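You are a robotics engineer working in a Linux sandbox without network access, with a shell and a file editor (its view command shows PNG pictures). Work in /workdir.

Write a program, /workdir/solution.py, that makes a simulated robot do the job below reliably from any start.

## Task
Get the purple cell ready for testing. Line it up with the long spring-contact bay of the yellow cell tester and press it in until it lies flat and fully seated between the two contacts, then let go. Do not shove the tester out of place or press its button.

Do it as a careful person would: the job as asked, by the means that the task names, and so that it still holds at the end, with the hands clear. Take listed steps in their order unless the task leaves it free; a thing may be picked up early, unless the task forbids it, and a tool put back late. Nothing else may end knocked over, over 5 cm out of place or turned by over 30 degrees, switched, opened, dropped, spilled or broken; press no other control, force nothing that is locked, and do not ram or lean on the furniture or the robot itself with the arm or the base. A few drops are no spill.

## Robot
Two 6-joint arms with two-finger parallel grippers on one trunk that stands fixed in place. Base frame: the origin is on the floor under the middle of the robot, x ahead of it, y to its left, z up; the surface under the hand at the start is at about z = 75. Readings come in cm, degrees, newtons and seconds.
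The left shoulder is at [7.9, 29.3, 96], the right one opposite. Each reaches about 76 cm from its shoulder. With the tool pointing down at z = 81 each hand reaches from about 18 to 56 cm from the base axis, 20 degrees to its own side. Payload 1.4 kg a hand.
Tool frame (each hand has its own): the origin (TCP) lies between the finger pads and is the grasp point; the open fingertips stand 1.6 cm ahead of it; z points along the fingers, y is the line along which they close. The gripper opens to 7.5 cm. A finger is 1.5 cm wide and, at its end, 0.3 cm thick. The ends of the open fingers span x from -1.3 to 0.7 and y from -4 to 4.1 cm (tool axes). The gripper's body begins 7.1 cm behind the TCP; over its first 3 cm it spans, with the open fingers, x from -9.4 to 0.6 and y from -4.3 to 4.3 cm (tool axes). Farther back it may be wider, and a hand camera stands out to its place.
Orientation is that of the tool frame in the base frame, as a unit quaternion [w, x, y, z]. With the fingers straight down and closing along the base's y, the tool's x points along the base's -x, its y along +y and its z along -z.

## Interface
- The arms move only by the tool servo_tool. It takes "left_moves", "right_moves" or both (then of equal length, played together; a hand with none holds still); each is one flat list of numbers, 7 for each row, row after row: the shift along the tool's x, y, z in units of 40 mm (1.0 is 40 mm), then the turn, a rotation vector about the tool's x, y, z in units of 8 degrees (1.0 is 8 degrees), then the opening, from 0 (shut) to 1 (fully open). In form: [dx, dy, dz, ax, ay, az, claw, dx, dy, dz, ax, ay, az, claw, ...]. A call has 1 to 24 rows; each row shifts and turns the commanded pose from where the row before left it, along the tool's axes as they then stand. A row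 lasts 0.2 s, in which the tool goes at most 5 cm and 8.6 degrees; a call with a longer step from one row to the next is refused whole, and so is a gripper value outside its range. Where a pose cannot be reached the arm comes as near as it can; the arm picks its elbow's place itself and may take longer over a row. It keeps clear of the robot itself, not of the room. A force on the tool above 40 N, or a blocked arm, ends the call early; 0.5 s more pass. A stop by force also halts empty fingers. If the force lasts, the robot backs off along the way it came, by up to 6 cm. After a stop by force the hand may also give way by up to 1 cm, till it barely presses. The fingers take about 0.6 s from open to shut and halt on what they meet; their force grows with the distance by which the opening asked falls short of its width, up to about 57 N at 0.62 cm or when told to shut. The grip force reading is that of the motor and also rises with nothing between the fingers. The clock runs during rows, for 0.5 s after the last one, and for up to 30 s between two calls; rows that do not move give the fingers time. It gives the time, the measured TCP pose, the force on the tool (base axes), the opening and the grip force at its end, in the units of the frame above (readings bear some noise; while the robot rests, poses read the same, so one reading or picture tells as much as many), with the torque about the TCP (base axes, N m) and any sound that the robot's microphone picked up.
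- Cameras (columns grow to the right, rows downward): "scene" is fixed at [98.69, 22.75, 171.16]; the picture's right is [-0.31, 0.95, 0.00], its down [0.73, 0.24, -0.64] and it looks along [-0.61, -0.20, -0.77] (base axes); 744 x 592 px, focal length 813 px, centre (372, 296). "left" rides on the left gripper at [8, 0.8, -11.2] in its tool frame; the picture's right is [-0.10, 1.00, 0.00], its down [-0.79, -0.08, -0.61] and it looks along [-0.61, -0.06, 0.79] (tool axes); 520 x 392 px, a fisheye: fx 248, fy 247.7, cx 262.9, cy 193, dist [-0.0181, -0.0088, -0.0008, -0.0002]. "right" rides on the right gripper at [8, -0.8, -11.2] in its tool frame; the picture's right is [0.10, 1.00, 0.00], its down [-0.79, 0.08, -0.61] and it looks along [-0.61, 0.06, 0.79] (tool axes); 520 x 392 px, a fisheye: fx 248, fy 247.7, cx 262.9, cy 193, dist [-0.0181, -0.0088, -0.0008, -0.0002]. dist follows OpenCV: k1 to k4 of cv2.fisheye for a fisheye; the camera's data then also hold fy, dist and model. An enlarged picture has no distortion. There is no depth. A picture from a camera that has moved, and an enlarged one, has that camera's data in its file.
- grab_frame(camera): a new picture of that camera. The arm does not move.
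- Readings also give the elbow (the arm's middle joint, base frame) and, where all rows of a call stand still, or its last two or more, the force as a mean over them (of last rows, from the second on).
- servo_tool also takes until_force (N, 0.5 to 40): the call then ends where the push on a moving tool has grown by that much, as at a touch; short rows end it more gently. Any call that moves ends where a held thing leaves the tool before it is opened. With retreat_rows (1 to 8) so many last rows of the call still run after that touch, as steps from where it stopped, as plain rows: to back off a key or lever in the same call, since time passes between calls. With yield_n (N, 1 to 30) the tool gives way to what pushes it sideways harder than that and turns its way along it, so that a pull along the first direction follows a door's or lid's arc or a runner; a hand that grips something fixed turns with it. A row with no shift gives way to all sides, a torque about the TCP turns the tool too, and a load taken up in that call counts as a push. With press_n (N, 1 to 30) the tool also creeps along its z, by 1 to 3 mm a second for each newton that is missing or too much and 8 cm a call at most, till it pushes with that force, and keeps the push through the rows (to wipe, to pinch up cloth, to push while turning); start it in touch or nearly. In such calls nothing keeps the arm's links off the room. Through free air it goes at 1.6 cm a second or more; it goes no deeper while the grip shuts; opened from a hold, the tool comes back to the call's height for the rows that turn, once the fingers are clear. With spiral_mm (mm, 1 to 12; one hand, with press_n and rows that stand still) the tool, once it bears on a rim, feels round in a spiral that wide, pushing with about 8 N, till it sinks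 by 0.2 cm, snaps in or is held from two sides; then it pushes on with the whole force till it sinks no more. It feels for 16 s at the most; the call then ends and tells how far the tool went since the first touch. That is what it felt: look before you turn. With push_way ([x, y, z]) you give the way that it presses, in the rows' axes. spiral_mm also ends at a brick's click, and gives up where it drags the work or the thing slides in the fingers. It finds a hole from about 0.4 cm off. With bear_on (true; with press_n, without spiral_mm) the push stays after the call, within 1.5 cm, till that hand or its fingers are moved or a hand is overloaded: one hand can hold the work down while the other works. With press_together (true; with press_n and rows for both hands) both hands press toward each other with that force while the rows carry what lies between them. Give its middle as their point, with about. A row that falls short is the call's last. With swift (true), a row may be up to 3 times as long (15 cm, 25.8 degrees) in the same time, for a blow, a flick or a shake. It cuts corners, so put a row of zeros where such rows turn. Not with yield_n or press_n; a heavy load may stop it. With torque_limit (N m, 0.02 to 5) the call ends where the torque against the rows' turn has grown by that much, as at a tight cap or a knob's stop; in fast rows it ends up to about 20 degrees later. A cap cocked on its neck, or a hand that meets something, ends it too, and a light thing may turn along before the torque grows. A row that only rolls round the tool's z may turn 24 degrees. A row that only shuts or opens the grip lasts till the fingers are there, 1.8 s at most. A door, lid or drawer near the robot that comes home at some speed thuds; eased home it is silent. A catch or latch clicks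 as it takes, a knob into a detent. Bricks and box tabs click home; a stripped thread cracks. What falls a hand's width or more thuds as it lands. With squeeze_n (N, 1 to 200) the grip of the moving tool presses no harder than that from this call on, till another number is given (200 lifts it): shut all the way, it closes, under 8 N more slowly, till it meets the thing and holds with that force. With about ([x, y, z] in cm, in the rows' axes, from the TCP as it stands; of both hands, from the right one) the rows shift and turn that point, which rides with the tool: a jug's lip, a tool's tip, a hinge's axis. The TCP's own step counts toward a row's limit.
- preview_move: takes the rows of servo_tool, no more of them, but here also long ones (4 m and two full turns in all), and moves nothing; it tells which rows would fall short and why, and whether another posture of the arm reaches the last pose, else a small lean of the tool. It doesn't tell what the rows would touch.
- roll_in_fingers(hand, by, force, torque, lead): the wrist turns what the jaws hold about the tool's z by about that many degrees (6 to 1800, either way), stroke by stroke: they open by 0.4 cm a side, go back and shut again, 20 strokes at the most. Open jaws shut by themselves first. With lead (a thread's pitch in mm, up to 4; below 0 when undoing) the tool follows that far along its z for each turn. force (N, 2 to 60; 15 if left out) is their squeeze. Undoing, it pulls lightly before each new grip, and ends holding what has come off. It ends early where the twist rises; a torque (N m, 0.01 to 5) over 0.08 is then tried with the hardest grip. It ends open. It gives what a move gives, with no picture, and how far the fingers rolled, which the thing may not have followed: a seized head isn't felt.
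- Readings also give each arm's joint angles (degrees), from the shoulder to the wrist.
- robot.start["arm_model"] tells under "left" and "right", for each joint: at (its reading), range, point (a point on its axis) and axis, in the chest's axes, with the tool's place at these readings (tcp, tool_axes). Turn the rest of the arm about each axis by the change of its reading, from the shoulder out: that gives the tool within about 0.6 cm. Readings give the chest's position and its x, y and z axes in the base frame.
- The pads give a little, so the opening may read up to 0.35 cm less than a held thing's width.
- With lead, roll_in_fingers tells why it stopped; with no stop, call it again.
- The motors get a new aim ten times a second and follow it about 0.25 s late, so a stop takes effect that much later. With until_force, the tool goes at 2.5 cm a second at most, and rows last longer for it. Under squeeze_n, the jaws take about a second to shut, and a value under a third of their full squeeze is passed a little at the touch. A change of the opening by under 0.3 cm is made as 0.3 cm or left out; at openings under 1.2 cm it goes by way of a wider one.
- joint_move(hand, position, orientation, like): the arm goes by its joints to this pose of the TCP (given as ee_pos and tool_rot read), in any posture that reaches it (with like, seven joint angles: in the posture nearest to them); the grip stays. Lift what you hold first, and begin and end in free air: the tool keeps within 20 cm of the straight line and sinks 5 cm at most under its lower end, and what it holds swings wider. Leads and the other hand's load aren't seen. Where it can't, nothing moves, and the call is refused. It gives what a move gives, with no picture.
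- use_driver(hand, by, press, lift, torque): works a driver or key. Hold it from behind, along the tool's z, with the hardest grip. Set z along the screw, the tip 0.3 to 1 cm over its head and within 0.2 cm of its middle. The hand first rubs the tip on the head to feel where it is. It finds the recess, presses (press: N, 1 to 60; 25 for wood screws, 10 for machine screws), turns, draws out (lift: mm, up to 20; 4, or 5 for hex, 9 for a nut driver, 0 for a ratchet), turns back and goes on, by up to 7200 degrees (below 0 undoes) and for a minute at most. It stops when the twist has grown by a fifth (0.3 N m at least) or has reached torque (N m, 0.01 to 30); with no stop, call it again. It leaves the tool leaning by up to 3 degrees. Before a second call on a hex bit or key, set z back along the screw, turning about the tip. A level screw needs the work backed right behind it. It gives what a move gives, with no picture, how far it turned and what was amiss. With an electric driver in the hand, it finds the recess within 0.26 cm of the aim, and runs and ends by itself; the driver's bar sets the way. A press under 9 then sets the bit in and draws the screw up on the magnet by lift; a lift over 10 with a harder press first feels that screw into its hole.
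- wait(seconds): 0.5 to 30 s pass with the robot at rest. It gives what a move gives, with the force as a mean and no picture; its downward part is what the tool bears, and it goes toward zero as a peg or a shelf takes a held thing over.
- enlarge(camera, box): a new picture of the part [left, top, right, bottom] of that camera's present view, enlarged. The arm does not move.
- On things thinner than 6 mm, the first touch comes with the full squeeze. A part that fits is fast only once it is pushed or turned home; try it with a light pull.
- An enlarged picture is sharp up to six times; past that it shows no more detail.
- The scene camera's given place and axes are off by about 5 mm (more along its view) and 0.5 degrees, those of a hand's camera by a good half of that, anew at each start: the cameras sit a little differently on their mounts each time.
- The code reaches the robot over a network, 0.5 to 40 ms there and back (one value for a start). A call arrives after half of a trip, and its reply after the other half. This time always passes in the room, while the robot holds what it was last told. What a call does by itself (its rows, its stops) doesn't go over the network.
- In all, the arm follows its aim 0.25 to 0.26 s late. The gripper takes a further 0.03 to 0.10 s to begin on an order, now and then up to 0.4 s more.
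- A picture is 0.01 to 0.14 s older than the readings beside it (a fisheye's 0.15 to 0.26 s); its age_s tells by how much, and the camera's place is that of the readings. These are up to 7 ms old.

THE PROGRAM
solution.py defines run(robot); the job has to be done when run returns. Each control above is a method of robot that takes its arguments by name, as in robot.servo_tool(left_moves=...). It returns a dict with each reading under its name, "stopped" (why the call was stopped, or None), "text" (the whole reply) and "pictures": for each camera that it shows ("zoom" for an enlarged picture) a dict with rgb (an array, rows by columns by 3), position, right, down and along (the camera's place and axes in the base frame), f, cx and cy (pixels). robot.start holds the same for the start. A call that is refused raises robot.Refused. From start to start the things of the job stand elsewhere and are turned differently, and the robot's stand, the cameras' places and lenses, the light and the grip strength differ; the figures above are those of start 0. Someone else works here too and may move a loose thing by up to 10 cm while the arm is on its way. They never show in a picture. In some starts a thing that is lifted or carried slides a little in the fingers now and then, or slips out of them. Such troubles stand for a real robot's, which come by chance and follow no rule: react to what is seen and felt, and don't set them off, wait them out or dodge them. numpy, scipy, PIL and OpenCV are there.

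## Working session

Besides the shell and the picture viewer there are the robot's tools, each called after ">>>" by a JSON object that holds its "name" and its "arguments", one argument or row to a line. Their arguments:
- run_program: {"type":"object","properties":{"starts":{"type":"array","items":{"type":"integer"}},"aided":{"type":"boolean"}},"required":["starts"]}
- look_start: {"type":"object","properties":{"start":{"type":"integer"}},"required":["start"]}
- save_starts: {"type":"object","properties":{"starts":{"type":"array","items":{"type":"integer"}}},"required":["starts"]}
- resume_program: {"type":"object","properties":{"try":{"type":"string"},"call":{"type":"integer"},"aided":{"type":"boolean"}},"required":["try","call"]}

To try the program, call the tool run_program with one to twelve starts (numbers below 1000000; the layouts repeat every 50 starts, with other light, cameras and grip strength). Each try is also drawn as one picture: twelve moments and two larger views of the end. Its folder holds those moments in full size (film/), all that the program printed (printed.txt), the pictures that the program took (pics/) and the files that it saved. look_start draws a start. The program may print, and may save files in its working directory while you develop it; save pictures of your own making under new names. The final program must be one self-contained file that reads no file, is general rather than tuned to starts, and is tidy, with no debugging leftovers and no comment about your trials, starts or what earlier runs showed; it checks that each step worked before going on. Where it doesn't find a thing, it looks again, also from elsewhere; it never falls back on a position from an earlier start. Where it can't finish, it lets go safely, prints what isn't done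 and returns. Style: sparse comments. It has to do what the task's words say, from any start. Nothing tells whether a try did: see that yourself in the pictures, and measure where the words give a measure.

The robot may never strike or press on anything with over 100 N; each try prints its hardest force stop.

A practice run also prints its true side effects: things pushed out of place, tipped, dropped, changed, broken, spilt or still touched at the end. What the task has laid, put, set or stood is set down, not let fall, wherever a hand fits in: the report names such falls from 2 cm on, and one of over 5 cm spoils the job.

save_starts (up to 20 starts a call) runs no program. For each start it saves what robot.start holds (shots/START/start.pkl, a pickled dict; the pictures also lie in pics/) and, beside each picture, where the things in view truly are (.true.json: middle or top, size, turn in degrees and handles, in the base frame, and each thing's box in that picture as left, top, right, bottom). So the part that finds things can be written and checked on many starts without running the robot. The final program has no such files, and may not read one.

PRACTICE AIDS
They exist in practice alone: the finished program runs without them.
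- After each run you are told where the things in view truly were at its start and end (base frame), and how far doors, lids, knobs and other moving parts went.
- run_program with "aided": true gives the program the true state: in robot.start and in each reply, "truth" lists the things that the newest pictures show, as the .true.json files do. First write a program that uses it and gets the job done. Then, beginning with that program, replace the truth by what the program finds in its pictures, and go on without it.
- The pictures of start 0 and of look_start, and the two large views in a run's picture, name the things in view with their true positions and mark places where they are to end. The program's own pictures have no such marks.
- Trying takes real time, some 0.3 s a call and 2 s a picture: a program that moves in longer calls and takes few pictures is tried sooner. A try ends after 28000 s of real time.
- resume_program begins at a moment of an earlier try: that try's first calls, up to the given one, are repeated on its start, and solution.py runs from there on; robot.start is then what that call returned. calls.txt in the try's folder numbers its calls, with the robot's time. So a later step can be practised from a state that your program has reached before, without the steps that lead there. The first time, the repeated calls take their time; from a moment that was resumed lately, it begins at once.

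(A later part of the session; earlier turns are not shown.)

```bash
cd /workdir; cat src/a_geom.py src/b_vision.py
```

```text
"""Seat the purple cell in the bay of the yellow tester, plus end to the plus contact.

Lengths are in cm. The tester's frame has its origin on the table under the middle of the
bay, x toward the plus post and y toward the label.
"""
import itertools

import cv2
import numpy as np
from scipy.ndimage import gaussian_filter1d
from scipy.optimize import least_squares
from scipy.spatial.transform import Rotation

UP = np.array([0.0, 0.0, 1.0])
TABLE = 75.0
DECK, RAIL, POST = 1.2, 1.64, 2.5
CELL_R, CELL_HALF, CELL_ROUND, NUB = 0.70, 2.435, 0.08, 0.13
SEAT, SEAT_X, ENTERED = 1.9, -0.065, 2.47
ON_EDGE = (2.98, 3.14)  # heights of the cell's axis where an end rests on a contact or on a post
CLEAR, CARRY = 3.2, 4.9
PITCHES = (-6, 0, -12, 6, 12)  # a hand that leans toward its camera sees the held cell best
ALL, PLANE, WRIST = (0, 1, 2, 3, 4, 5), (1, 2, 3), (3, 4, 5)


class Trouble(Exception):
    """A step did not work out."""


# ---------------------------------------------------------------- geometry

def unit(v):
    return v / np.maximum(np.linalg.norm(v, axis=-1, keepdims=True), 1e-9)


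def turn(vector):
    return cv2.Rodrigues(np.asarray(vector, float))[0]


def turn_vector(R):
    return Rotation.from_matrix(R).as_rotvec()


def turn_onto(a, b):
    n = np.cross(a, b)
    return turn(unit(n) * np.arctan2(np.linalg.norm(n), a @ b))


def pose(R=np.eye(3), p=(0, 0, 0)):
    T = np.eye(4)
    T[:3, :3], T[:3, 3] = R, p
    return T


def inverse(T):
    return pose(T[:3, :3].T, -T[:3, :3].T @ T[:3, 3])


def apply(T, points):
    return np.asarray(points, float) @ T[:3, :3].T + T[:3, 3]


def shifted(T, by):
    return pose(T[:3, :3], T[:3, 3] + by)


def gap(A, B):
    """Shift and rotation vector from pose A to pose B."""
    return np.r_[B[:3, 3] - A[:3, 3], turn_vector(B[:3, :3] @ A[:3, :3].T)]


def moved(T, twist):
    return pose(turn(twist[3:]) @ T[:3, :3], T[:3, 3] + twist[:3])


def facing(axis, roll=0.0, pitch=0.0):
    """Tool pointing down with its x along the level axis, then rolled about that and pitched."""
    x = unit(np.array([axis[0], axis[1], 0.0]))
    R = np.column_stack([x, np.cross(-UP, x), -UP])
    return R @ turn([np.radians(roll), 0, 0]) @ turn([0, np.radians(pitch), 0])


# ---------------------------------------------------------------- pictures

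class View:
    """A pinhole picture; place is the camera's pose in the base frame, as read."""

    def __init__(self, picture):
        self.rgb = np.ascontiguousarray(picture["rgb"], dtype=np.uint8)
        self.f, self.centre = picture["f"], np.array([picture["cx"], picture["cy"]]) - 0.5
        self.place = camera_pose(picture)
        self.smooth = cv2.GaussianBlur(self.rgb.astype(np.float32), (0, 0), 1.0)

    def pixels(self, points):
        return self.centre + self.f * points[..., :2] / points[..., 2:]

    def rays(self, pixels):
        return unit(np.concatenate([(pixels - self.centre) / self.f,
                                    np.ones(pixels.shape[:-1] + (1,))], -1))

    def colours(self, pixels):
        pixels = pixels.astype(np.float32)
        return cv2.remap(self.smooth, pixels[..., 0], pixels[..., 1], cv2.INTER_LINEAR,
                         borderMode=cv2.BORDER_REPLICATE)

    def inside(self, pixels, margin=3):
        return np.all((pixels > margin) & (pixels < np.array(self.rgb.shape[1::-1]) - 1 - margin), -1)

    def on_level(self, pixels, height):
        rays = self.rays(pixels) @ self.place[:3, :3].T
        return self.place[:3, 3] + rays * ((height - self.place[2, 3]) / np.minimum(rays[..., 2:], -0.05))

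    def edges(self, pixels, normals, weights, reach):
        """Offset and strength of the steepest rise in weighted colour along each normal."""
        steps = np.arange(-reach - 3, reach + 3.1, 0.5)
        line = pixels[:, None] + steps[:, None] * normals[:, None]
        side = np.stack([-normals[:, 1], normals[:, 0]], -1)[:, None]
        colours = sum(self.colours(line + k * side) for k in (-2, 0, 2)) / 3
        slope = 2 * gaussian_filter1d((colours * weights[:, None]).sum(-1), 1.5, axis=1, order=1)
        slope, steps = slope[:, 5:-5], steps[5:-5]
        peak = np.clip(slope.argmax(1), 1, len(steps) - 2)
        a, b, c = (slope[np.arange(len(peak)), peak + k] for k in (-1, 0, 1))
        offset = steps[peak] + 0.5 * np.clip(0.5 * (a - c) / np.minimum(a - 2 * b + c, -1e-6), -1, 1)
        return offset, np.where((np.abs(offset) < reach) & self.inside(pixels), b, 0)


def camera_pose(picture):
    axes = np.column_stack([picture["right"], picture["down"], picture["along"]])
    return pose(Rotation.from_matrix(axes).as_matrix(), picture["position"])


def raw_pixels(picture, points):
    """Where points in a camera's own frame lie in its unenlarged picture."""
    across = np.maximum(np.hypot(points[:, 0], points[:, 1]), 1e-9)
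    angle = np.arctan2(across, points[:, 2])
    if picture.get("model") == "fisheye":
        radius = angle * (1 + sum(k * angle ** (2 * i + 2) for i, k in enumerate(picture["dist"])))
    else:
        radius = np.tan(np.minimum(angle, 1.4))
    return [picture["cx"], picture["cy"]] + picture["f"] * points[:, :2] * (radius / across)[:, None]


def hue_sat_value(colours):
    hsv = cv2.cvtColor(colours.astype(np.float32), cv2.COLOR_RGB2HSV)
    return hsv[..., 0], hsv[..., 1], hsv[..., 2]


def is_purple(colours):
    h, s, v = hue_sat_value(colours)
    return (h > 247) & (h < 292) & (s > 0.3) & (s * v > 14)


def is_yellow(colours):
    h, s, v = hue_sat_value(colours)
    return (h > 30) & (h < 64) & (s > 0.48) & (v > 45)


def blobs(mask, join):
    """Pixel lists of the mask's patches, largest first; gaps up to join pixels are bridged."""
    mask = cv2.morphologyEx(mask.astype(np.uint8), cv2.MORPH_OPEN, np.ones((2, 2), np.uint8)) & mask
    size = int(join) | 1
    joined = cv2.dilate(mask, cv2.getStructuringElement(cv2.MORPH_ELLIPSE, (size, size)))
    count, labels = cv2.connectedComponents(joined)
    labels = labels * mask
    sizes = np.bincount(labels.ravel(), minlength=count)
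    return [np.argwhere(labels == i)[:, ::-1].astype(float)
            for i in np.argsort(-sizes[1:])[:12] + 1 if sizes[i] >= 25]


# ---------------------------------------------------------------- the tester

def tester_edges(eye):
    """Points on the tester's sharp edges, their directions, and the colour that rises to their left."""
    lines = []

    def box(x0, x1, y0, y1, z, weights, sides="brtl", spacing=0.12):
        corners = [(x0, y0, z), (x1, y0, z), (x1, y1, z), (x0, y1, z)]
        lines.extend((corners[i], corners[(i + 1) % 4], weights, spacing)
                     for i in range(4) if "brtl"[i] in sides)

    bright, black = (0.3, 0.4, 0.3), (-0.5, -0.5, 0)
    box(-2.4, 2.4, 4.0, 6.0, 1.26, bright)
    box(-2.6, 2.6, 3.8, 6.2, 1.22, black)
    box(-2.16, -0.72, 4.125, 5.125, 1.26, (0, -0.5, -0.5), "btl")
    box(-0.72, 0.72, 4.125, 5.125, 1.26, (0, 0, -1), "bt")
    box(0.72, 2.16, 4.125, 5.125, 1.26, (-0.6, 0, -0.4))
    box(-3.1, 0.1, 1.7, 3.0, 1.26, bright)
    box(-3.3, 0.3, 1.5, 3.2, 1.22, black)
    box(2.71, 3.19, -0.6, 0.6, POST, (1, -1, 0), spacing=0.05)
    box(-3.19, -2.71, -0.6, 0.6, POST, (-1, 0, 1), "bt", 0.05)
    box(-3.135, -2.765, -0.06, 0.06, POST, (0.5, 0.5, 0), spacing=0.04)
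    box(2.765, 3.135, -0.06, 0.06, POST, (0, 0.5, 0.5), "lr", 0.04)
    box(2.89, 3.01, -0.185, 0.185, POST, (0, 0.5, 0.5), "bt", 0.04)
    for low, high in ((0.81, 1.04), (-1.04, -0.81)):
        box(-2.5, 2.5, low, high, DECK if eye[1] < low else RAIL, black, "b", 0.2)
        box(-2.5, 2.5, low, high, DECK if eye[1] > high else RAIL, black, "t", 0.2)
    out = []
    for a, b, weights, spacing in lines:
        a, b = np.array(a), np.array(b)
        shares = np.linspace(0, 1, max(2, int(np.linalg.norm(b - a) / spacing)) + 2)[1:-1]
        out += [(a + s * (b - a), unit(b - a), weights) for s in shares]
    return [np.array(column, float) for column in zip(*out)]


def tester_plan(scale):
    """Top view of the tester, 9 cm square about (0, 2.5), as maps of yellow, pale, red and green."""
    plan = np.zeros((9 * scale, 9 * scale, 4), np.float32)
    for x0, x1, y0, y1, colour in (
            (-3.8, 3.8, -1.5, 3.7, 0), (-3, 3, 3.7, 6.6, 0), (-2.6, 2.6, 3.8, 6.2, None),
            (-2.4, 2.4, 4, 6, 1), (-2.16, -0.72, 4.1, 5.1, 2), (-0.72, 0.72, 4.1, 5.1, 0),
            (0.72, 2.16, 4.1, 5.1, 3), (-3.3, 0.3, 1.5, 3.2, None), (-3.1, 0.1, 1.7, 3, 1),
            (1.4, 2.6, 1.9, 3.1, None), (-3.2, 3.2, -1.05, 1.05, None), (-2.6, 2.6, -0.75, 0.75, 0)):
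        patch = plan[round((7 - y1) * scale):round((7 - y0) * scale),
                     round((x0 + 4.5) * scale):round((x1 + 4.5) * scale)]
        patch[:] = 0 if colour is None else np.eye(4)[colour]
    return plan - plan.mean((0, 1))


def match_tester(view, guess, angles, sizes, scale=10):
    """Rough pose of the tester in the camera's frame: the best match of its plan near a guess."""
    middle = np.array([0, 2.5, DECK])
    steps = (np.arange(15 * scale) + 0.5) / scale - 7.5
    x, y = np.meshgrid(steps, -steps)
    pixels = view.pixels(apply(guess, np.stack([x, y, 0 * x], -1) + middle))
    colours = view.colours(pixels) * view.inside(pixels, 0)[..., None]
    h, s, v = hue_sat_value(colours)
    yellow = is_yellow(colours)
    if yellow.sum() < 3 * scale ** 2:
        return None
    light = np.percentile(v[yellow], 60)
    maps = np.stack([yellow, (s < 0.3) & (v > 0.7 * light), ((h < 18) | (h > 340)) & (s > 0.4) & (v > 45),
                     (h > 105) & (h < 175) & (s > 0.33) & (v > 40)], -1).astype(np.float32)
    plan, best = tester_plan(scale), None
    half = (len(steps) - 1) / 2
    for angle in angles:
        for size in sizes:
            warp = cv2.getRotationMatrix2D((half, half), -angle, size)
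            scores = cv2.matchTemplate(cv2.warpAffine(maps, warp, maps.shape[:2]), plan, cv2.TM_CCORR)
            _, score, _, corner = cv2.minMaxLoc(scores)
            if best is None or score > best[0]:
                spot = cv2.invertAffineTransform(warp) @ [*(np.array(corner) + (len(plan) - 1) / 2), 1]
                best = score, angle, size, (spot - half) / scale
    _, angle, size, (dx, dy) = best
    R = guess[:3, :3] @ turn(np.radians(angle) * UP)
    return pose(R, size * apply(guess, middle + [dx, -dy, 0]) - R @ middle)


def fit_tester(view, guess, tilt_doubt):
    """Pose of the tester in the camera's frame from its edges, and how many of them agree."""
    T, per_cm = guess, view.f / guess[2, 3]
    for reach in (0.3, 0.2, 0.12, 0.06, 0.04, 0.03):
        reach = max(2.5, reach * per_cm)
        points, directions, weights = tester_edges(inverse(T)[:3, 3])
        pixels = view.pixels(apply(T, points))
        along = unit(view.pixels(apply(T, points + 0.01 * directions)) - pixels)
        normals = np.stack([along[:, 1], -along[:, 0]], -1)
        offset, strength = view.edges(pixels, normals, weights, reach)
        good = strength > max(3.0, 0.15 * np.percentile(strength, 90))
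        if good.sum() < 30:
            return T, 0
        points, normals, found = points[good], normals[good], (pixels + offset[:, None] * normals)[good]
        scale = max(0.5, reach / 6)

        def misses(x):
            trial = T @ pose(turn(x[3:]), x[:3])
            off = ((view.pixels(apply(trial, points)) - found) * normals).sum(1)
            return np.r_[softened(off, scale), scale * (guess[:3, 2] @ trial[:3, :2]) / np.radians(tilt_doubt)]

        fit = least_squares(misses, np.zeros(6), method="lm", x_scale=[1, 1, 1, 0.2, 0.2, 0.2], max_nfev=150)
        T = T @ pose(turn(fit.x[3:]), fit.x[:3])
    return T, int((np.abs(fit.fun[:-2]) < 0.65).sum())


def softened(misses, scale):
    """Residuals whose squares add up to a Cauchy loss."""
    return np.sign(misses) * scale * np.sqrt(np.log1p((misses / scale) ** 2))


# ---------------------------------------------------------------- the cell

class Rod:
    """The middle of the cell's purple body and the direction of its axis."""

    def __init__(self, middle, axis):
        self.middle, self.axis = np.asarray(middle, float), unit(np.asarray(axis, float))

    def seen_from(self, T):
        return Rod(apply(T, self.middle), T[:3, :3] @ self.axis)

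    def toward(self, direction):
        return Rod(self.middle, self.axis if self.axis @ direction >= 0 else -self.axis)

    def across(self):
        """Unit vectors across the axis: toward the frame's origin, and to the side."""
        near = unit(self.axis * (self.middle @ self.axis) - self.middle)
        return near, np.cross(self.axis, near)

    def changed(self, x):
        near, side = self.across()
        return Rod(self.middle + x[:3], self.axis + x[3] * near + x[4] * side)


def cell_outline(rod, faces=True):
    """Points and normals round the outline of a cell given in the camera's frame, with or without its end faces."""
    near, side = rod.across()
    limb = np.arccos(min(0.9, CELL_R / max(-(rod.middle @ near), 1e-6)))
    inner_half, inner_r = CELL_HALF - CELL_ROUND, CELL_R - CELL_ROUND
    points, normals = [], []
    for sign in (-1, 1):
        normal = np.cos(limb) * near + sign * np.sin(limb) * side
        points.append(rod.middle + np.outer(np.linspace(-2.25, 2.25, 46), rod.axis) + CELL_R * normal)
        normals.append(np.tile(normal, (46, 1)))
        end, out = rod.middle + sign * inner_half * rod.axis, sign * rod.axis
        beyond = faces and end @ out < 0
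        angles = np.linspace(limb, 2 * np.pi - limb, 32) if beyond else np.linspace(-limb, limb, 32)
        radial = np.outer(np.cos(angles[1:-1]), near) + np.outer(np.sin(angles[1:-1]), side)
        rim = end + inner_r * radial
        height = np.abs((rim * radial).sum(1, keepdims=True) + CELL_ROUND)
        normal = unit(radial * np.maximum(-end @ out if beyond else end @ out, 0.3 * height) + height * out)
        points.append(rim + CELL_ROUND * normal)
        normals.append(normal)
    return np.vstack(points), np.vstack(normals)


def fit_hull(view, patch, rod, prior):
    """The cell in the camera's frame, roughly, from the hull of its purple patch."""
    angles = np.linspace(0, 2 * np.pi, 72, endpoint=False)
    directions = np.array([np.cos(angles), np.sin(angles)])
    hull = cv2.convexHull(patch.astype(np.float32))[:, 0]
    extent, whole = (hull @ directions).max(0), view.inside(hull[(hull @ directions).argmax(0)], 1)
    per_cm = view.f / rod.middle[2]
    for scale in (0.5 * per_cm, 0.06 * per_cm):
        def misses(x):
            trial = rod.changed(x)
            off = (view.pixels(cell_outline(trial)[0]) @ directions).max(0) - extent
            return np.r_[softened(off * whole, scale), 0.3 * max(scale, 0.25 * per_cm) * prior(trial)]

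        rod = rod.changed(least_squares(misses, np.zeros(5), method="lm", max_nfev=200).x)
    return rod


def fit_edges(view, rod, prior, faces, reaches):
    """The cell in the camera's frame from its edges, and the share of its outline that agrees."""
    per_cm = view.f / rod.middle[2]
    for reach in reaches:
        reach = max(2.5, reach * per_cm)
        points, outward = cell_outline(rod, faces)
        pixels = view.pixels(points)
        normals = unit(view.pixels(points - 0.01 * outward) - pixels)
        offset, strength = view.edges(pixels, normals, np.tile([0.2, -1, 0.8], (len(pixels), 1)), reach)
        found = pixels + offset[:, None] * normals
        good = (strength > 1.5) & is_purple(view.colours((found + 3.5 * normals)[None]))[0]
        if good.sum() < 20:
            return rod, 0.0
        scale = max(0.7, reach / 6)

        def misses(x):
            trial = rod.changed(x)
            off = ((view.pixels(cell_outline(trial, faces)[0]) - found) * normals).sum(1)
            return np.r_[softened(off * good, scale), 1.5 * scale * prior(trial)]

        fit = least_squares(misses, np.zeros(5), method="lm", max_nfev=200)
        rod = rod.changed(fit.x)
    agreeing = (good & (np.abs(fit.fun[:len(good)]) < 1.0)).reshape(2, -1)
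    return rod, float(agreeing.mean() - 0.15 * (agreeing[:, 46:].sum(1) < 5).sum())


def fit_cell(view, patch, guess, side, doubts, faces=True):
    """The cell in the base frame and the share of its outline that agrees.

    The doubts of the guess are those of its place lengthwise, to the side and upward, and of its
    direction to the side and upward.
    """
    frame = np.array([guess.axis, side, np.cross(guess.axis, side)]) @ view.place[:3, :3]
    first = guess.seen_from(inverse(view.place))

    def prior(rod):
        return np.r_[frame @ (rod.middle - first.middle), frame[1:] @ rod.axis] / doubts

    fits = [fit_edges(view, fit_hull(view, patch, first, prior), prior, faces, (0.14, 0.08, 0.05, 0.04)),
            fit_edges(view, first, prior, faces, (0.3, 0.14, 0.08, 0.05, 0.04))]
    fits = [(rod, share * (np.abs(prior(rod)).max() < 4)) for rod, share in fits]
    rod, share = max(fits, key=lambda fit: fit[1] - 0.003 * np.sum(prior(fit[0]) ** 2))
    return rod.seen_from(view.place).toward(guess.axis), share


def lying_cells(view, height):
    """Purple patches of about a cell's size, each with the rod it would be at that height."""
    per_cm = view.f / np.linalg.norm(view.on_level(np.array(view.rgb.shape[1::-1]) / 2, height) - view.place[:3, 3])
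    found = []
    for patch in blobs(is_purple(view.smooth), max(3, 0.25 * per_cm)):
        spots = view.on_level(cv2.convexHull(patch.astype(np.float32))[:, 0], height)
        box = cv2.minAreaRect(spots[:, :2].astype(np.float32))
        corners = cv2.boxPoints(box)
        axis = max(corners[1] - corners[0], corners[2] - corners[1], key=np.linalg.norm)
        filled = len(patch) / max(cv2.contourArea(cv2.convexHull(patch.astype(np.float32))), 1)
        if 3.2 < max(box[1]) < 8 and 0.8 < min(box[1]) < 3.2 and filled > 0.45:
            found.append((patch, Rod([*box[0], height], [*axis, 0])))
    return found
```

```bash
cd /workdir; cat src/b2_find.py src/c_arm.py src/d_hand.py
```

```text
def find_tester(view, guess, turns):
    """The tester's pose in the base frame, looked for near a guess and within so many degrees of its turn."""
    T = inverse(view.place) @ guess
    if turns > 12:
        T = match_tester(view, T, range(-turns, turns, 10), (0.92, 1, 1.08), scale=5)
    if T is not None:
        T = match_tester(view, T, range(-9, 10, 3), (0.94, 1, 1.06))
    if T is None:
        return None
    T, agreeing = fit_tester(view, T, 5)
    log('  tester n', agreeing)
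    return view.place @ T if agreeing > 280 and (view.place @ T)[2, 2] > 0.97 else None


def yellow_spots(view):
    """Guesses at the tester's pose, one for each large yellow patch."""
    spots = [view.on_level(patch.mean(0), TABLE + DECK) for patch in blobs(is_yellow(view.smooth), 9)[:4]]
    return [pose(p=spot - [0, 2.5, DECK]) for spot in spots]


def loose_cell(view, height):
    """The cell in the base frame, lying about level at about this height, or None."""
    for patch, guess in lying_cells(view, height):
        if view.inside(patch, 2).all():
            rod, share = fit_cell(view, patch, guess, np.cross(UP, guess.axis), (9, 9, 3, 1, 0.1))
            log('  loose share', round(share, 2))
            if share > 0.45:
                return rod
    return None


def expected_cell(view, guess, side, doubts, faces=True):
    """The cell in the base frame near a good guess, and the share of it seen; shade may split its patch."""
    rod = guess.seen_from(inverse(view.place))
    per_cm = view.f / rod.middle[2]
    line = view.pixels(rod.middle + np.outer(np.linspace(-2.2, 2.2, 12), rod.axis))
    patches = [patch for patch in blobs(is_purple(view.smooth), 0.2 * per_cm)
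               if len(patch) > 0.08 * per_cm ** 2 and np.linalg.norm(line - patch.mean(0), axis=1).min() < 2 * per_cm]
    if sum(map(len, patches)) < 1.2 * per_cm ** 2:
        return guess, 0.0
    return fit_cell(view, np.vstack(patches), guess, unit(side - guess.axis * (side @ guess.axis)), doubts, faces)


def plus_ahead(view, rod):
    """Above zero if the axis points to the plus end, which has a groove and toward which the print runs."""
    seen = rod.seen_from(inverse(view.place))
    along, angles = np.arange(-2.6, 2.601, 0.02), np.radians(np.arange(-60, 61, 3))
    ring = CELL_R * np.column_stack([np.cos(angles), np.sin(angles)]) @ seen.across()
    skin = view.colours(view.pixels(seen.middle + ring[:, None] + along[:, None] * seen.axis))
    light = np.log(skin.mean(-1) + 5)
    ripple = np.median(np.abs(gaussian_filter1d(light, 1, axis=1) - gaussian_filter1d(light, 3, axis=1)), 0)
    ahead, behind = (ripple[np.abs(along - end) < 0.11].mean() + 0.001 for end in (2.14, -2.14))

    pale = skin[..., 1] / (skin[..., 2] + 10)
    ink = np.clip(pale - np.percentile(pale[:, np.abs(along) < 2.2], 30, axis=1, keepdims=True), 0, 0.3)
    ink = (ink - cv2.morphologyEx(ink, cv2.MORPH_OPEN, np.ones((1, 17))))[:, np.abs(along) < 2.05]
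    ink = np.pad(cv2.blur(ink, (9, 3)), ((20, 20), (0, 0))).astype(np.float32)
    span = along[np.abs(along) < 1.91]
    words = np.zeros((33, len(span)), np.float32)
    for row, first, last in ((4, -1.58, -0.02), (4, 0.35, 1.08), (4, 1.27, 1.65), (18, -1.1, -0.22), (18, -0.05, 1.1)):
        words[row:row + 11, (span > first) & (span < last)] = 1
    words = (words - words.mean()) / np.linalg.norm(words - words.mean()) / (np.linalg.norm(ink) + 1)
    forth, back = (cv2.matchTemplate(ink, w.astype(np.float32), cv2.TM_CCORR).max() for w in (words, words[::-1, ::-1]))
    POL(view, rod, np.log(ahead / behind), 6 * (forth - back))
    return np.log(ahead / behind) + 6 * (forth - back)


def bare_places(view, cell):
    """Places on the bare table round the cell, with room for the fingers; near and roomy ones first."""
    steps = np.arange(-100, 101) / 4
    x, y = np.meshgrid(steps, steps)
    grid = cell.middle * [1, 1, 0] + np.stack([x, y, TABLE + 0 * x], -1)
    pixels = view.pixels(apply(inverse(view.place), grid))
    colours = view.colours(pixels)
    light = cv2.GaussianBlur(np.log(colours + 25), (0, 0), 0.8)
    rough = np.hypot(*np.gradient(light, axis=(0, 1))).max(-1) > 0.1
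    own = cv2.dilate((is_purple(colours) & (np.hypot(x, y) < 9)).astype(np.uint8), np.ones((11, 11))) > 0
    room = cv2.distanceTransform((~rough & view.inside(pixels) | own).astype(np.uint8), cv2.DIST_L2, 5) / 4
    labels = cv2.connectedComponents((room > 1.5).astype(np.uint8))[1]
    fit = (labels == np.bincount(labels[84:117, 84:117].ravel(), minlength=2)[1:].argmax() + 1) & (room > 3.5) & (x % 2 == 0) & (y % 2 == 0)
    DEBUG.update(rough=rough, fit=fit, top=view.colours(pixels))
    return grid[fit][np.argsort((np.hypot(x, y) - 4 * np.minimum(room, 7))[fit])] + CELL_R * UP
# ---------------------------------------------------------------- the arms

class Chain:
    """Kinematics of one arm."""

    def __init__(self, start, name):
        model = start["arm_model"][name]
        chest = pose(np.array(start["chest axes"]).T, start["chest position"])
        self.used = [i for i, axis in enumerate(model["axis"]) if np.linalg.norm(axis) > 0.5]
        self.home = np.radians(model["at"])[self.used]
        self.limits = np.radians(model["range"])[self.used]
        self.limits[2, 0] = np.radians(38)  # a straighter elbow follows its aim poorly
        self.points = apply(chest, model["point"])[self.used]
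        self.axes = unit(np.array(model["axis"])[self.used] @ chest[:3, :3].T)
        self.tool = chest @ pose(Rotation.from_matrix(np.array(model["tool_axes"]).T).as_matrix(), model["tcp"])

    def forward(self, q):
        """The tool's pose and the Jacobian."""
        T, points, axes = np.eye(4), [], []
        for point, axis, angle in zip(self.points, self.axes, q - self.home):
            points.append(apply(T, point))
            axes.append(T[:3, :3] @ axis)
            R = turn(axis * angle)
            T = T @ pose(R, point - R @ point)
        T, axes = T @ self.tool, np.array(axes)
        return T, np.vstack([np.cross(axes, T[:3, 3] - np.array(points)).T, axes.T])

    def solve(self, target, q=None):
        """Joint angles for a pose, or None."""
        if q is None:
            q = self.home.copy()
            q[5] = 0
            for joint in (0, 5):
                T = self.forward(q)[0]
                a, b = (self.outward(T), self.outward(target)) if joint == 0 else (T[:3, 0], target[:3, 0])
                way = self.forward(q)[1][5, joint]
                q[joint] += np.sign(way) * np.arctan2(np.cross(a, b)[2], a[:2] @ b[:2])
            q = np.clip(q, *self.limits.T)
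        weights, last = np.array([1, 1, 1, 20, 20, 20]), np.inf
        for count in range(40):
            T, J = self.forward(q)
            miss, J = weights * gap(T, target), weights[:, None] * J
            size = np.linalg.norm(miss)
            if size < 0.01 or count > 5 and size > 0.97 * last:
                return q if size < 0.01 else None
            step = np.linalg.solve(J.T @ J + 0.3 * np.eye(6), J.T @ miss)
            q, last = np.clip(q + step * min(1, 0.5 / np.abs(step).max()), *self.limits.T), size
        return None

    def outward(self, T):
        return unit((T[:3, 3] - self.points[0]) * [1, 1, 0])

    def above(self, T, height):
        """A pose higher up and a little nearer, where the arm is stretched no more."""
        return shifted(T, height * (UP - 0.3 * self.outward(T)))

    def at_ease(self, T, spare=1.0):
        """Whether the pose is reached with room to spare for corrections."""
        q = self.solve(shifted(T, spare * (1.5 * self.outward(T) + 1.5 * UP)))
        margin = spare * np.radians([6, 6, 4, 6, 6, 8])
        return q is not None and bool(np.all((q > self.limits[:, 0] + margin) & (q < self.limits[:, 1] - margin)))

    def route(self, start, q, goal):
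        """Poses from start to goal as the joints would go, but changing height evenly and never overstretched."""
        last = self.solve(goal)
        if last is None:
            raise Trouble("a pose is out of reach")
        way = []
        for share in np.linspace(0, 1, int(np.degrees(np.abs(last - q).max()) / 10) + 2)[1:-1]:
            angles = q + share * (last - q)
            T = self.forward(angles)[0]
            T[2, 3] = start[2, 3] + share * (goal[2, 3] - start[2, 3])
            for _ in range(10):
                if self.solve(shifted(T, 0.5 * self.outward(T)), angles) is not None:
                    break
                T = shifted(T, -0.5 * self.outward(T))
            way.append(T)
        return [*way, goal]


class Camera:
    def __init__(self, robot, name, carrier=lambda: np.eye(4)):
        self.robot, self.name, self.carrier = robot, name, carrier
        self.picture = robot.start["pictures"][name]
        self.mount = inverse(carrier()) @ camera_pose(self.picture)
        self.size = np.array(self.picture["rgb"].shape[1::-1])

    def enlarge(self, low, high):
        low = np.clip(low, 0, self.size - 30)
        box = [int(v) for v in (*low, *np.clip(high, low + 30, self.size))]
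        return View(self.robot.enlarge(camera=self.name, box=box)["pictures"]["zoom"])

    def look(self, *balls):
        """An enlarged picture of balls, each a centre in the base frame and a radius."""
        rims = []
        for centre, radius in balls:
            centre = apply(inverse(self.carrier() @ self.mount), centre)
            right = unit(np.cross([0, 1, 0], centre))
            down = np.cross(unit(centre), right)
            rims.extend(raw_pixels(self.picture, centre + radius * np.array([right, -right, down, -down])))
        return self.enlarge(np.min(rims, 0), np.max(rims, 0))

    def look_round(self):
        return self.enlarge(0 * self.size, self.size)


class Hand:
    """One arm with its gripper and camera. aim is the commanded pose, which the soft arm trails."""

    STIFFNESS = np.array([80, 80, 80, 10, 10, 10]) * 100.0
    DRAG = {1: (-0.9, 0.6), 4: (-0.2, 0.2)}
    RELIEF = np.array([1, 0.6, 0, 0, 0.5, 0.5])

    def __init__(self, robot, name):
        self.robot, self.name = robot, name
        self.chain = Chain(robot.start, name)
        self.reading = robot.start
        self.aim, self.opening = self.tool, 7.5
        self.camera = Camera(robot, name, lambda: self.tool)
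        self.tips = np.array([-0.3, 0.0, 1.7])
        self.held = self.gauged = None
        self.heard, self.lost = "", False

    @property
    def tool(self):
        w, x, y, z = self.reading[self.name + "_tool_rot"]
        return pose(Rotation.from_quat([x, y, z, w]).as_matrix(), self.reading[self.name + "_ee_pos"])

    @property
    def joints(self):
        return np.radians(self.reading[self.name + "_joint angles"])[self.chain.used]

    @property
    def width(self):
        return self.reading[self.name + "_opening"]

    @property
    def pinch(self):
        return self.tips - [0, 0, 0.65]

    def holds(self):
        return self.opening == 0 and 0.95 < self.width < 1.75

    def send(self, poses, rest=1, **options):
        """Command these poses one after the other, then some rows of rest."""
        claw, rows = float(np.clip(self.opening / 7.5, 0, 1)), []
        for T in poses:
            g = gap(self.aim, T)
            count = int(np.ceil(max(np.linalg.norm(g[:3]) / 3, np.degrees(np.linalg.norm(g[3:])) / 7.5, 0.1)))
            for i in range(count):
                R = moved(self.aim, g * i / count)[:3, :3]
                rows.append([*(g[:3] @ R / 4 / count), *(np.degrees(g[3:] @ R) / 8 / count), claw])
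            self.aim = T
        rows += [[0, 0, 0, 0, 0, 0, claw]] * rest
        for i in range(0, len(rows), 24):
            moves = {self.name + "_moves": [float(v) for row in rows[i:i + 24] for v in row]}
            self.reading = self.robot.servo_tool(**moves, **options)
            self.heard += str(self.reading.get("heard") or "")
            reason = self.reading["stopped"] or ("out of reach" if "out of reach" in self.reading["text"] else None)
            if reason and "left the tool" in reason and not self.held:
                self.aim = self.tool
                return
            if reason:
                self.aim, self.lost = self.tool, True
                raise Trouble(f"the {self.name} arm did not finish a move ({reason})")

    def glide(self, *poses, pace=2.5):
        """Along these poses, starting and ending gently so that the arm doesn't swing."""
        path = [self.aim, *poses]
        gaps = [gap(a, b) for a, b in zip(path, poses)]
        ends = np.cumsum([0] + [max(np.linalg.norm(g[:3]) / pace, np.degrees(np.linalg.norm(g[3:])) / 7, 1e-6)
                                for g in gaps])
        legs = int(ends[-1] / 11) + 1
        shares = (1 - np.cos(np.linspace(0, np.pi, int(1.6 * ends[-1] / legs) + 4)[1:])) / 2
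        for leg in range(legs):
            marks = np.interp((leg + shares) * ends[-1] / legs, ends, range(len(ends)))
            pieces = np.minimum(marks.astype(int), len(gaps) - 1)
            self.send([moved(path[i], gaps[i] * (mark - i)) for i, mark in zip(pieces, marks)], 3 * (leg == legs - 1))

    def open(self, width):
        self.opening = width
        self.send([], rest=3)

    def shut(self):
        self.opening = 0
        self.send([], rest=5, squeeze_n=25)

    def jump(self, T):
        """Through free air by the joints; this also makes the aim known anew."""
        x, y, z, w = Rotation.from_matrix(T[:3, :3]).as_quat()
        self.reading = self.robot.joint_move(hand=self.name, position=[float(v) for v in T[:3, 3]],
                                             orientation=[float(w), float(x), float(y), float(z)])
        self.aim, self.lost = T, False

    def travel(self, T, *then, pace=2.5):
        q = self.chain.solve(self.aim, self.joints)
        self.glide(*self.chain.route(self.aim, self.joints if q is None else q, T), *then, pace=pace)

    def rise(self, height):
        """Up till the tool is this high over the table, straight at first."""
        way = TABLE + height - self.tool[2, 3]
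        if way > 1:
            first = shifted(self.aim, min(way, 1.5) * UP)
            try:
                self.glide(first, self.chain.above(first, max(way - 1.5, 0)))
            except Trouble:
                self.jump(self.chain.above(shifted(self.tool, -2 * self.chain.outward(self.tool)), way))

    def lead(self):
        """How far each joint's aim is ahead of the joint."""
        return np.linalg.solve(self.chain.forward(self.joints)[1], gap(self.tool, self.aim))

    def offset(self, T, angles):
        """The pose T changed as the tool would be by these turns of the joints."""
        q = self.joints
        return moved(T, gap(self.chain.forward(q)[0], self.chain.forward(q + angles)[0]))

    def jacobian(self, point):
        T, J = self.chain.forward(self.joints)
        return np.vstack([J[:3] + np.cross(J[3:].T, T[:3, :3] @ point).T, J[3:]])

    def nudge(self, point, shift, twist=np.zeros(3), joints=ALL, rest=1):
        """A small move of a point of the tool by these joints; the tool is left rather free to roll about its x axis.

        The big joints move by jerks, so the shoulder is left out of very small moves, and joints that are
        left out are relieved so that they don't creep.
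        """
        weights, used = np.eye(6), np.isin(range(6), joints)
        weights[3:, 3:] = np.diag([1, 5, 5]) @ self.tool[:3, :3].T
        if joints == WRIST:
            weights[2, 2] = 0.05
        J, wanted, lead = weights @ self.jacobian(point), weights @ np.r_[shift, twist], self.lead()
        damping = np.diag(np.where(used, [1, 1, 12, 1, 1, 0.3], 1e9))
        change = np.linalg.solve(J.T @ J + damping, J.T @ wanted)
        if abs(change[1]) < np.radians(0.15):
            damping[1, 1] = 1e9
            change = np.linalg.solve(J.T @ J + damping, J.T @ wanted)
        slack = np.where(used, 0, self.RELIEF * (np.radians([0, -0.15, 0, 0, 0, 0]) - lead))
        for joint, (back, forth) in self.DRAG.items():
            if change[joint] > np.radians(0.08):
                slack[joint] = max(0, np.radians(forth) - lead[joint])
            elif change[joint] < -np.radians(0.08):
                slack[joint] = min(0, np.radians(back) - lead[joint])
        count = int(np.linalg.norm(shift) / 0.45) + 1
        self.send([self.offset(self.aim, slack + change * (i + 1) / count) for i in range(count)], rest=rest)

    def steer(self, point, goal, R=None, within=(0.15, 0.35), tries=5):
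        """Nudge a point of the tool to a goal, within a level and an upright tolerance."""
        for _ in range(tries):
            miss = goal - apply(self.tool, point)
            twist = np.zeros(3) if R is None else turn_vector(R @ self.tool[:3, :3].T)
            if abs(miss[2]) < within[1]:
                miss[2] = 0
            if np.linalg.norm(miss) < within[0] and np.linalg.norm(twist) < np.radians(2.5):
                return
            self.nudge(point, miss, twist)

    def bearing(self):
        """The upward force on the tool, in newtons."""
        return self.reading.get(self.name + "_mean force", self.reading[self.name + "_ft_force"])[2]

    def push(self, point, force):
        """Bear straight down with this force. Each joint is aimed by its own give, so that the tool doesn't skid."""
        give = self.jacobian(point)[:3].T @ (-force * UP) / self.STIFFNESS
        count = int(force / 2) + 1
        self.send([self.offset(self.aim, give * (i + 1) / count) for i in range(count)], rest=3)

    def ease(self):
        """Stop bearing on anything, without moving."""
        lead = self.lead()
        count = int(np.linalg.norm(gap(self.tool, self.aim)[:3]) / 0.8) + 1
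        self.send([self.offset(self.tool, lead * (1 - (i + 1) / count)) for i in range(count)])
```

```bash
cd /workdir; sed -n 1,300p src/e_job.py
```

```text
# ---------------------------------------------------------------- planning

class Grip:
    """A way to hold the cell: with the hand's camera over the plus end (side 1) or the minus end (-1)."""

    def __init__(self, hand, side, pitch, roll=0, cost=0):
        self.hand, self.side, self.pitch, self.roll, self.cost = hand, side, pitch, roll, cost

    def on(self, cell):
        R = facing(self.side * cell.axis, self.roll, self.pitch)
        return pose(R, cell.middle - R @ self.hand.pinch)

    def leaning_to(self, cell, most, spare=1.0):
        """This grip with the least roll that reaches the cell, or None."""
        outward = self.hand.chain.outward(pose(p=cell.middle))
        way = 1 if facing(self.side * cell.axis, 10)[:3, 2] @ outward > 0 else -1
        for roll in way * np.arange(0, most + 1, 4):
            grip = Grip(self.hand, self.side, self.pitch, roll, self.cost + abs(roll))
            if self.hand.chain.at_ease(grip.on(cell), spare):
                return grip
        return None


def possible_grips(hands, cell, pitches, most_roll, spare):
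    """Grips that reach the cell, the best first."""
    grips = [Grip(hand, side, pitch, cost=0.6 * abs(pitch - pitches[0])).leaning_to(cell, most_roll, spare)
             for hand in hands for side in (1, -1) for pitch in pitches]
    return sorted((grip for grip in grips if grip), key=lambda grip: grip.cost)


def best_grip(grips, goal, most_roll, spare):
    """Of these grips, the one that brings the cell to the goal with the least leaning in all."""
    best, least = None, np.inf
    for grip in grips:
        there = grip.leaning_to(goal, most_roll, spare) if grip.cost < least else None
        if there and grip.cost + 0.5 * abs(there.roll) < least:
            best, least = grip, grip.cost + 0.5 * abs(there.roll)
    return best


# ---------------------------------------------------------------- the job

class SightingError:
    """Odds of the errors in the held cell's sighted place, lengthwise and in height.

    The two go together, as the error lies mostly along the line of sight. Where the cell comes to
    rest on a contact or a post, its true height is known, and it tips toward the end that is free.
    """

    def __init__(self, side):
        self.x, self.z = np.meshgrid(np.arange(-45, 46) / 100, np.arange(-20, 21) / 50)
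        self.odds = self.bell((self.z + 0.03) / 0.11) * self.bell((side * self.x - 0.8 * self.z - 0.02) / 0.05)

    @staticmethod
    def bell(deviation):
        return (1 + deviation ** 2 / 3) ** -2

    def rested(self, sighted, slope, tipping):
        off = sighted[0] - self.x
        end = sighted[2] - self.z + np.sign(off) * CELL_HALF * slope
        self.odds *= 0.1 + self.bell((end - np.interp(np.abs(off), (0.14, 0.24), ON_EDGE)) / 0.06)
        self.odds *= np.interp(np.abs(off), (0.03, 0.08), (0.1, 1))
        self.odds *= 1.2 + np.tanh(np.sign(off) * tipping / 0.02)

    def likeliest(self):
        odds = gaussian_filter1d(self.odds, 4, axis=1)
        best = odds.sum(0).argmax()
        return np.array([self.x[0, best], 0, np.average(self.z[:, best], weights=odds[:, best])])


class Job:
    def __init__(self, robot):
        self.robot = robot
        self.hands = [Hand(robot, "left"), Hand(robot, "right")]
        self.scene = Camera(robot, "scene")
        self.tester = self.cell = self.taken_from = None
        self.sureness, self.spare, self.floor, self.attempts_held = 0.0, 1.0, TABLE, 0

    @property
    def bay(self):
        return Rod(apply(self.tester, [SEAT_X, 0, SEAT]), self.tester[:3, 0])

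    @property
    def mouth(self):
        return Rod(self.bay.middle + 1.5 * UP, self.bay.axis)

    def over_tester(self, point, margin=0.0):
        x, y, _ = apply(inverse(self.tester), point)
        return abs(x) < 3.8 + margin and abs(y - 2.55) < 4.05 + margin

    def in_bay(self):
        """Whether the cell lies between the contacts, the right way round."""
        rod = self.cell.seen_from(inverse(self.tester))
        x, y, z = rod.middle
        return (abs(x - SEAT_X) < 0.3 and abs(y) < 0.5 and rod.axis[0] > 0 and abs(rod.axis[1]) < 0.15
                and z + CELL_HALF * abs(rod.axis[2]) < ENTERED + 0.33)

    def seated(self):
        rod = self.cell.seen_from(inverse(self.tester))
        return self.in_bay() and abs(rod.middle[1]) < 0.2 and rod.middle[2] + CELL_HALF * abs(rod.axis[2]) < SEAT + 0.25

    # ------------------------------------------------------------ finding

    def note_cell(self, view, rod):
        """Take this as the cell, its axis toward the plus end; earlier views count if it has kept its place."""
        if self.cell is None or abs(rod.axis @ self.cell.axis) < 0.9 or np.linalg.norm(rod.middle - self.cell.middle) > 4:
            self.sureness = 0.0
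        else:
            rod = rod.toward(self.cell.axis)
        sureness = 0.7 * self.sureness + plus_ahead(view, rod)
        self.cell, self.sureness = rod.toward(sureness * rod.axis), abs(sureness)
        log('cell', self.cell.middle, self.cell.axis, round(self.sureness, 1))

    def spot_tester(self, camera, whole):
        for guess in yellow_spots(whole):
            tester = find_tester(camera.look((apply(guess, [0, 2.5, DECK]), 8)), guess, 180)
            if tester is not None:
                eye = whole.place[:3, 3]
                origin = eye + (tester[:3, 3] - eye) * (eye[2] - TABLE) / (eye[2] - tester[2, 3])
                self.tester = pose(turn_onto(tester[:3, 2], UP) @ tester[:3, :3], origin)
                log('tester', self.tester[:3, 3], self.tester[:3, 0])
                return True
        return False

    def spot_cell(self, camera, whole):
        for _, guess in lying_cells(whole, TABLE + CELL_R):
            view = camera.look((guess.middle, 5))
            rod = loose_cell(view, TABLE + CELL_R)
            if rod is not None:
                ends = view.pixels(apply(inverse(view.place), rod.middle + np.outer([-2, 2], rod.axis)))
                a, b = view.on_level(ends, TABLE + SEAT + 0.3)
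                if not self.over_tester((a + b) / 2):
                    a, b = view.on_level(ends, TABLE + CELL_R)
                self.note_cell(view, rod)
                self.cell = Rod((a + b) / 2, b - a).toward(self.cell.axis)
                return True
        return False

    def park(self, hand):
        place = hand.chain.points[0] * [1, 1.15, 0] + [19, 0, TABLE + 23]
        if not hand.held and np.linalg.norm(hand.tool[:3, 3] - place) > 3:
            hand.rise(14)
            hand.jump(pose(facing([-1, 0]), place))

    def outlooks(self):
        """Cameras to look with: that of the scene, then the hands' from several places."""
        yield self.scene
        for hand in self.hands:
            if hand.held:
                yield hand.camera
            self.park(hand)
        yield self.scene
        for hand in () if any(hand.held for hand in self.hands) else self.hands:
            foot = hand.chain.points[0] * [1, 1, 0]
            for angle in (40, 15, 65):
                outward = turn(-np.sign(foot[1]) * np.radians(angle) * UP)[:, 0]
                hand.jump(pose(facing(np.cross(UP, outward)), foot + 38 * outward + (TABLE + 15) * UP))
                hand.send([], rest=3)
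                yield hand.camera
            self.park(hand)

    def survey(self, need_cell):
        need_tester = True
        for camera in self.outlooks():
            whole = camera.look_round()
            need_tester = need_tester and not self.spot_tester(camera, whole)
            need_cell = need_cell and (need_tester or not self.spot_cell(camera, whole))
            if not need_tester and not need_cell:
                return
        raise Trouble(f"the {'tester' if need_tester else 'cell'} is not to be seen")

    def see_tester(self, hand):
        """Find the tester from close by; the picture also shows what the hand holds."""
        held = [(apply(hand.tool, hand.held.middle), 3.2)] if hand.held else []
        for radius, turns in ((5.5, 0), (10, 180)):
            view = hand.camera.look((apply(self.tester, [0, 1.8, 2]), radius), *held)
            tester = find_tester(view, self.tester, turns)
            if tester is not None:
                self.tester = tester
                return view
        raise Trouble("the tester is not where it was")

    def see_on_tester(self, hand):
        """The tester and the cell on it, from one picture. Between the contacts the cell has few ways to lie."""
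        last = self.cell.seen_from(inverse(self.tester))
        view = self.see_tester(hand)
        self.cell = last.seen_from(self.tester)
        rod, share = expected_cell(view, self.cell, np.cross(UP, self.cell.axis), (2, 2, 2, 0.5, 0.3))
        x, y, z = apply(inverse(self.tester), rod.middle)
        log('  free', np.array([x, y, z]), rod.seen_from(inverse(self.tester)).axis, round(share, 2))
        share -= 0.08
        for z, slope in ((SEAT, 0), (ENTERED, 0), (ENTERED, 0.22), (ENTERED, -0.22)) if np.hypot(x, y) < 1.5 else ():
            guess = Rod([SEAT_X, 0, z], [1, 0, slope]).seen_from(self.tester)
            between, agreeing = expected_cell(view, guess, self.tester[:3, 1], (0.03, 0.2, 0.2, 0.05, 0.05), False)
            if agreeing > share:
                rod, share = between, agreeing
        if share < 0.35:
            raise Trouble("the cell is not where it was")
        self.note_cell(view, rod)
        log('on tester', self.cell.seen_from(inverse(self.tester)).middle, self.cell.seen_from(inverse(self.tester)).axis, round(share, 2), TRUE())

    def see_loose(self, hand, radius):
        if self.over_tester(self.cell.middle, 1):
            return self.see_on_tester(hand)
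        for radius in (radius, 14):
            view = hand.camera.look((self.cell.middle, radius))
            for _, guess in lying_cells(view, self.cell.middle[2])[:1] if radius > 10 else ():
                view = hand.camera.look((guess.middle, 6))
            rod = loose_cell(view, self.cell.middle[2])
            if rod is not None:
                return self.note_cell(view, rod)
        raise Trouble("the cell is not where it was")

    def see_held(self, hand, view=None):
        """Find the cell in the fingers anew, for it may have slid.

        Its ends show best against the table, so in a picture of the tester its place lengthwise is kept.
        """
        if not hand.holds():
            raise Trouble("the cell is not in the fingers")
        tool, last, rod, share = hand.tool, hand.held, None, 0.0
        if view is not None:
            guess = Rod(last.middle + last.axis * ((hand.gauged - last.middle) @ last.axis), last.axis)
            rod, share = expected_cell(view, guess.seen_from(tool), tool[:3, 1], (0.015, 0.1, 0.4, 0.03, 0.15))
        if share < 0.3:
            view = view or hand.camera.look((apply(tool, last.middle), 4))
            anew, agreeing = expected_cell(view, last.seen_from(tool), tool[:3, 1], (0.6, 0.25, 0.6, 0.04, 0.15))
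            if agreeing > share + 0.1:
                rod, share, hand.gauged = anew, agreeing, apply(inverse(tool), anew.middle)
        if share < 0.2 or np.linalg.norm(rod.middle - apply(tool, hand.pinch)) > 3:
            raise Trouble("the cell is not to be seen in the fingers")
        hand.held = rod.seen_from(inverse(tool))
        log('  held', hand.held.middle, hand.held.axis, round(share, 2), hand.width)
        return rod

    # ------------------------------------------------------------ picking up

    def plan(self):
        """A grip, and where to lay the cell for a new grip if none takes it straight to the bay."""
        most_roll = 36 if self.over_tester(self.cell.middle) else 12
        grips = possible_grips(self.hands, self.cell, PITCHES, most_roll, self.spare)
        grip = best_grip(grips, self.mouth, 40, self.spare)
        if grip:
            return grip, None
        grips = grips or possible_grips(self.hands, self.cell, (0, -10, 10, -20, 20, -28), max(most_roll, 24), 0.5)
        for hand in self.hands:
            self.park(hand)
        bearers = [hand for hand in self.hands if possible_grips([hand], self.mouth, PITCHES[:2], 40, self.spare)]
        for place in bare_places(self.scene.look_round(), self.cell) if grips else ():
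            near = [hand for hand in bearers if 25 < np.linalg.norm((place - hand.chain.points[0])[:2]) < 49]
            for angle in (0, 180, 60, -60, 120, -120) if near else ():
                there = Rod(place, turn(np.radians(angle) * UP) @ self.bay.axis)
                if best_grip(possible_grips(near, there, PITCHES[:2], 0, self.spare + 1), self.mouth, 40, self.spare):
                    grip = best_grip(grips[:8], there, 8, self.spare)
                    if grip:
                        return grip, there
        raise Trouble("no hand can bring the cell to the bay")

    def approach(self, grip):
        """Bring the open fingers over the cell, wherever it has got to; False if this grip does not reach it there."""
        hand, chain = grip.hand, grip.hand.chain
        for other in self.hands:
            if other is not hand:
                self.park(other)
        hand.opening = 3.0
        T, close = grip.on(self.cell), False
        hand.rise(9)
        hand.travel(chain.above(T, 10), chain.above(T, 7))
        for _ in range(8):
            self.see_loose(hand, 4.5 if close else 7)
            change, T = gap(T, grip.on(self.cell)), grip.on(self.cell)
            if not chain.at_ease(T, 0.25):
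                return False
            if np.linalg.norm(change[:2]) > (1.5 if close else 3.5) or np.linalg.norm(change[3:]) > 0.3:
                hand.rise(6)
                hand.travel(chain.above(T, 7))
                close = False
            elif close:
                return True
            else:
                hand.glide(shifted(T, 2.8 * UP), pace=1.5)
                close = True
        raise Trouble("the cell does not keep its place")

    def touch_down(self, hand, point, goal):
        """Lower till the tool comes to rest on something, keeping a point of it over the goal."""
        stalls = 0
        for _ in range(14):
            before = apply(hand.tool, point)
            hand.nudge(point, (goal - before) * [1, 1, 0] - 0.4 * UP)
            log('  down', apply(hand.tool, point) - goal, np.degrees(hand.lead()), hand.bearing())
            stalls = stalls + 1 if before[2] - apply(hand.tool, point)[2] < 0.1 else 0
            if stalls > 1 and hand.bearing() > 2.8 or stalls > 2:
                return hand.ease()
        raise Trouble("the fingers met nothing")

    def pick(self, grip):
        hand = grip.hand
```

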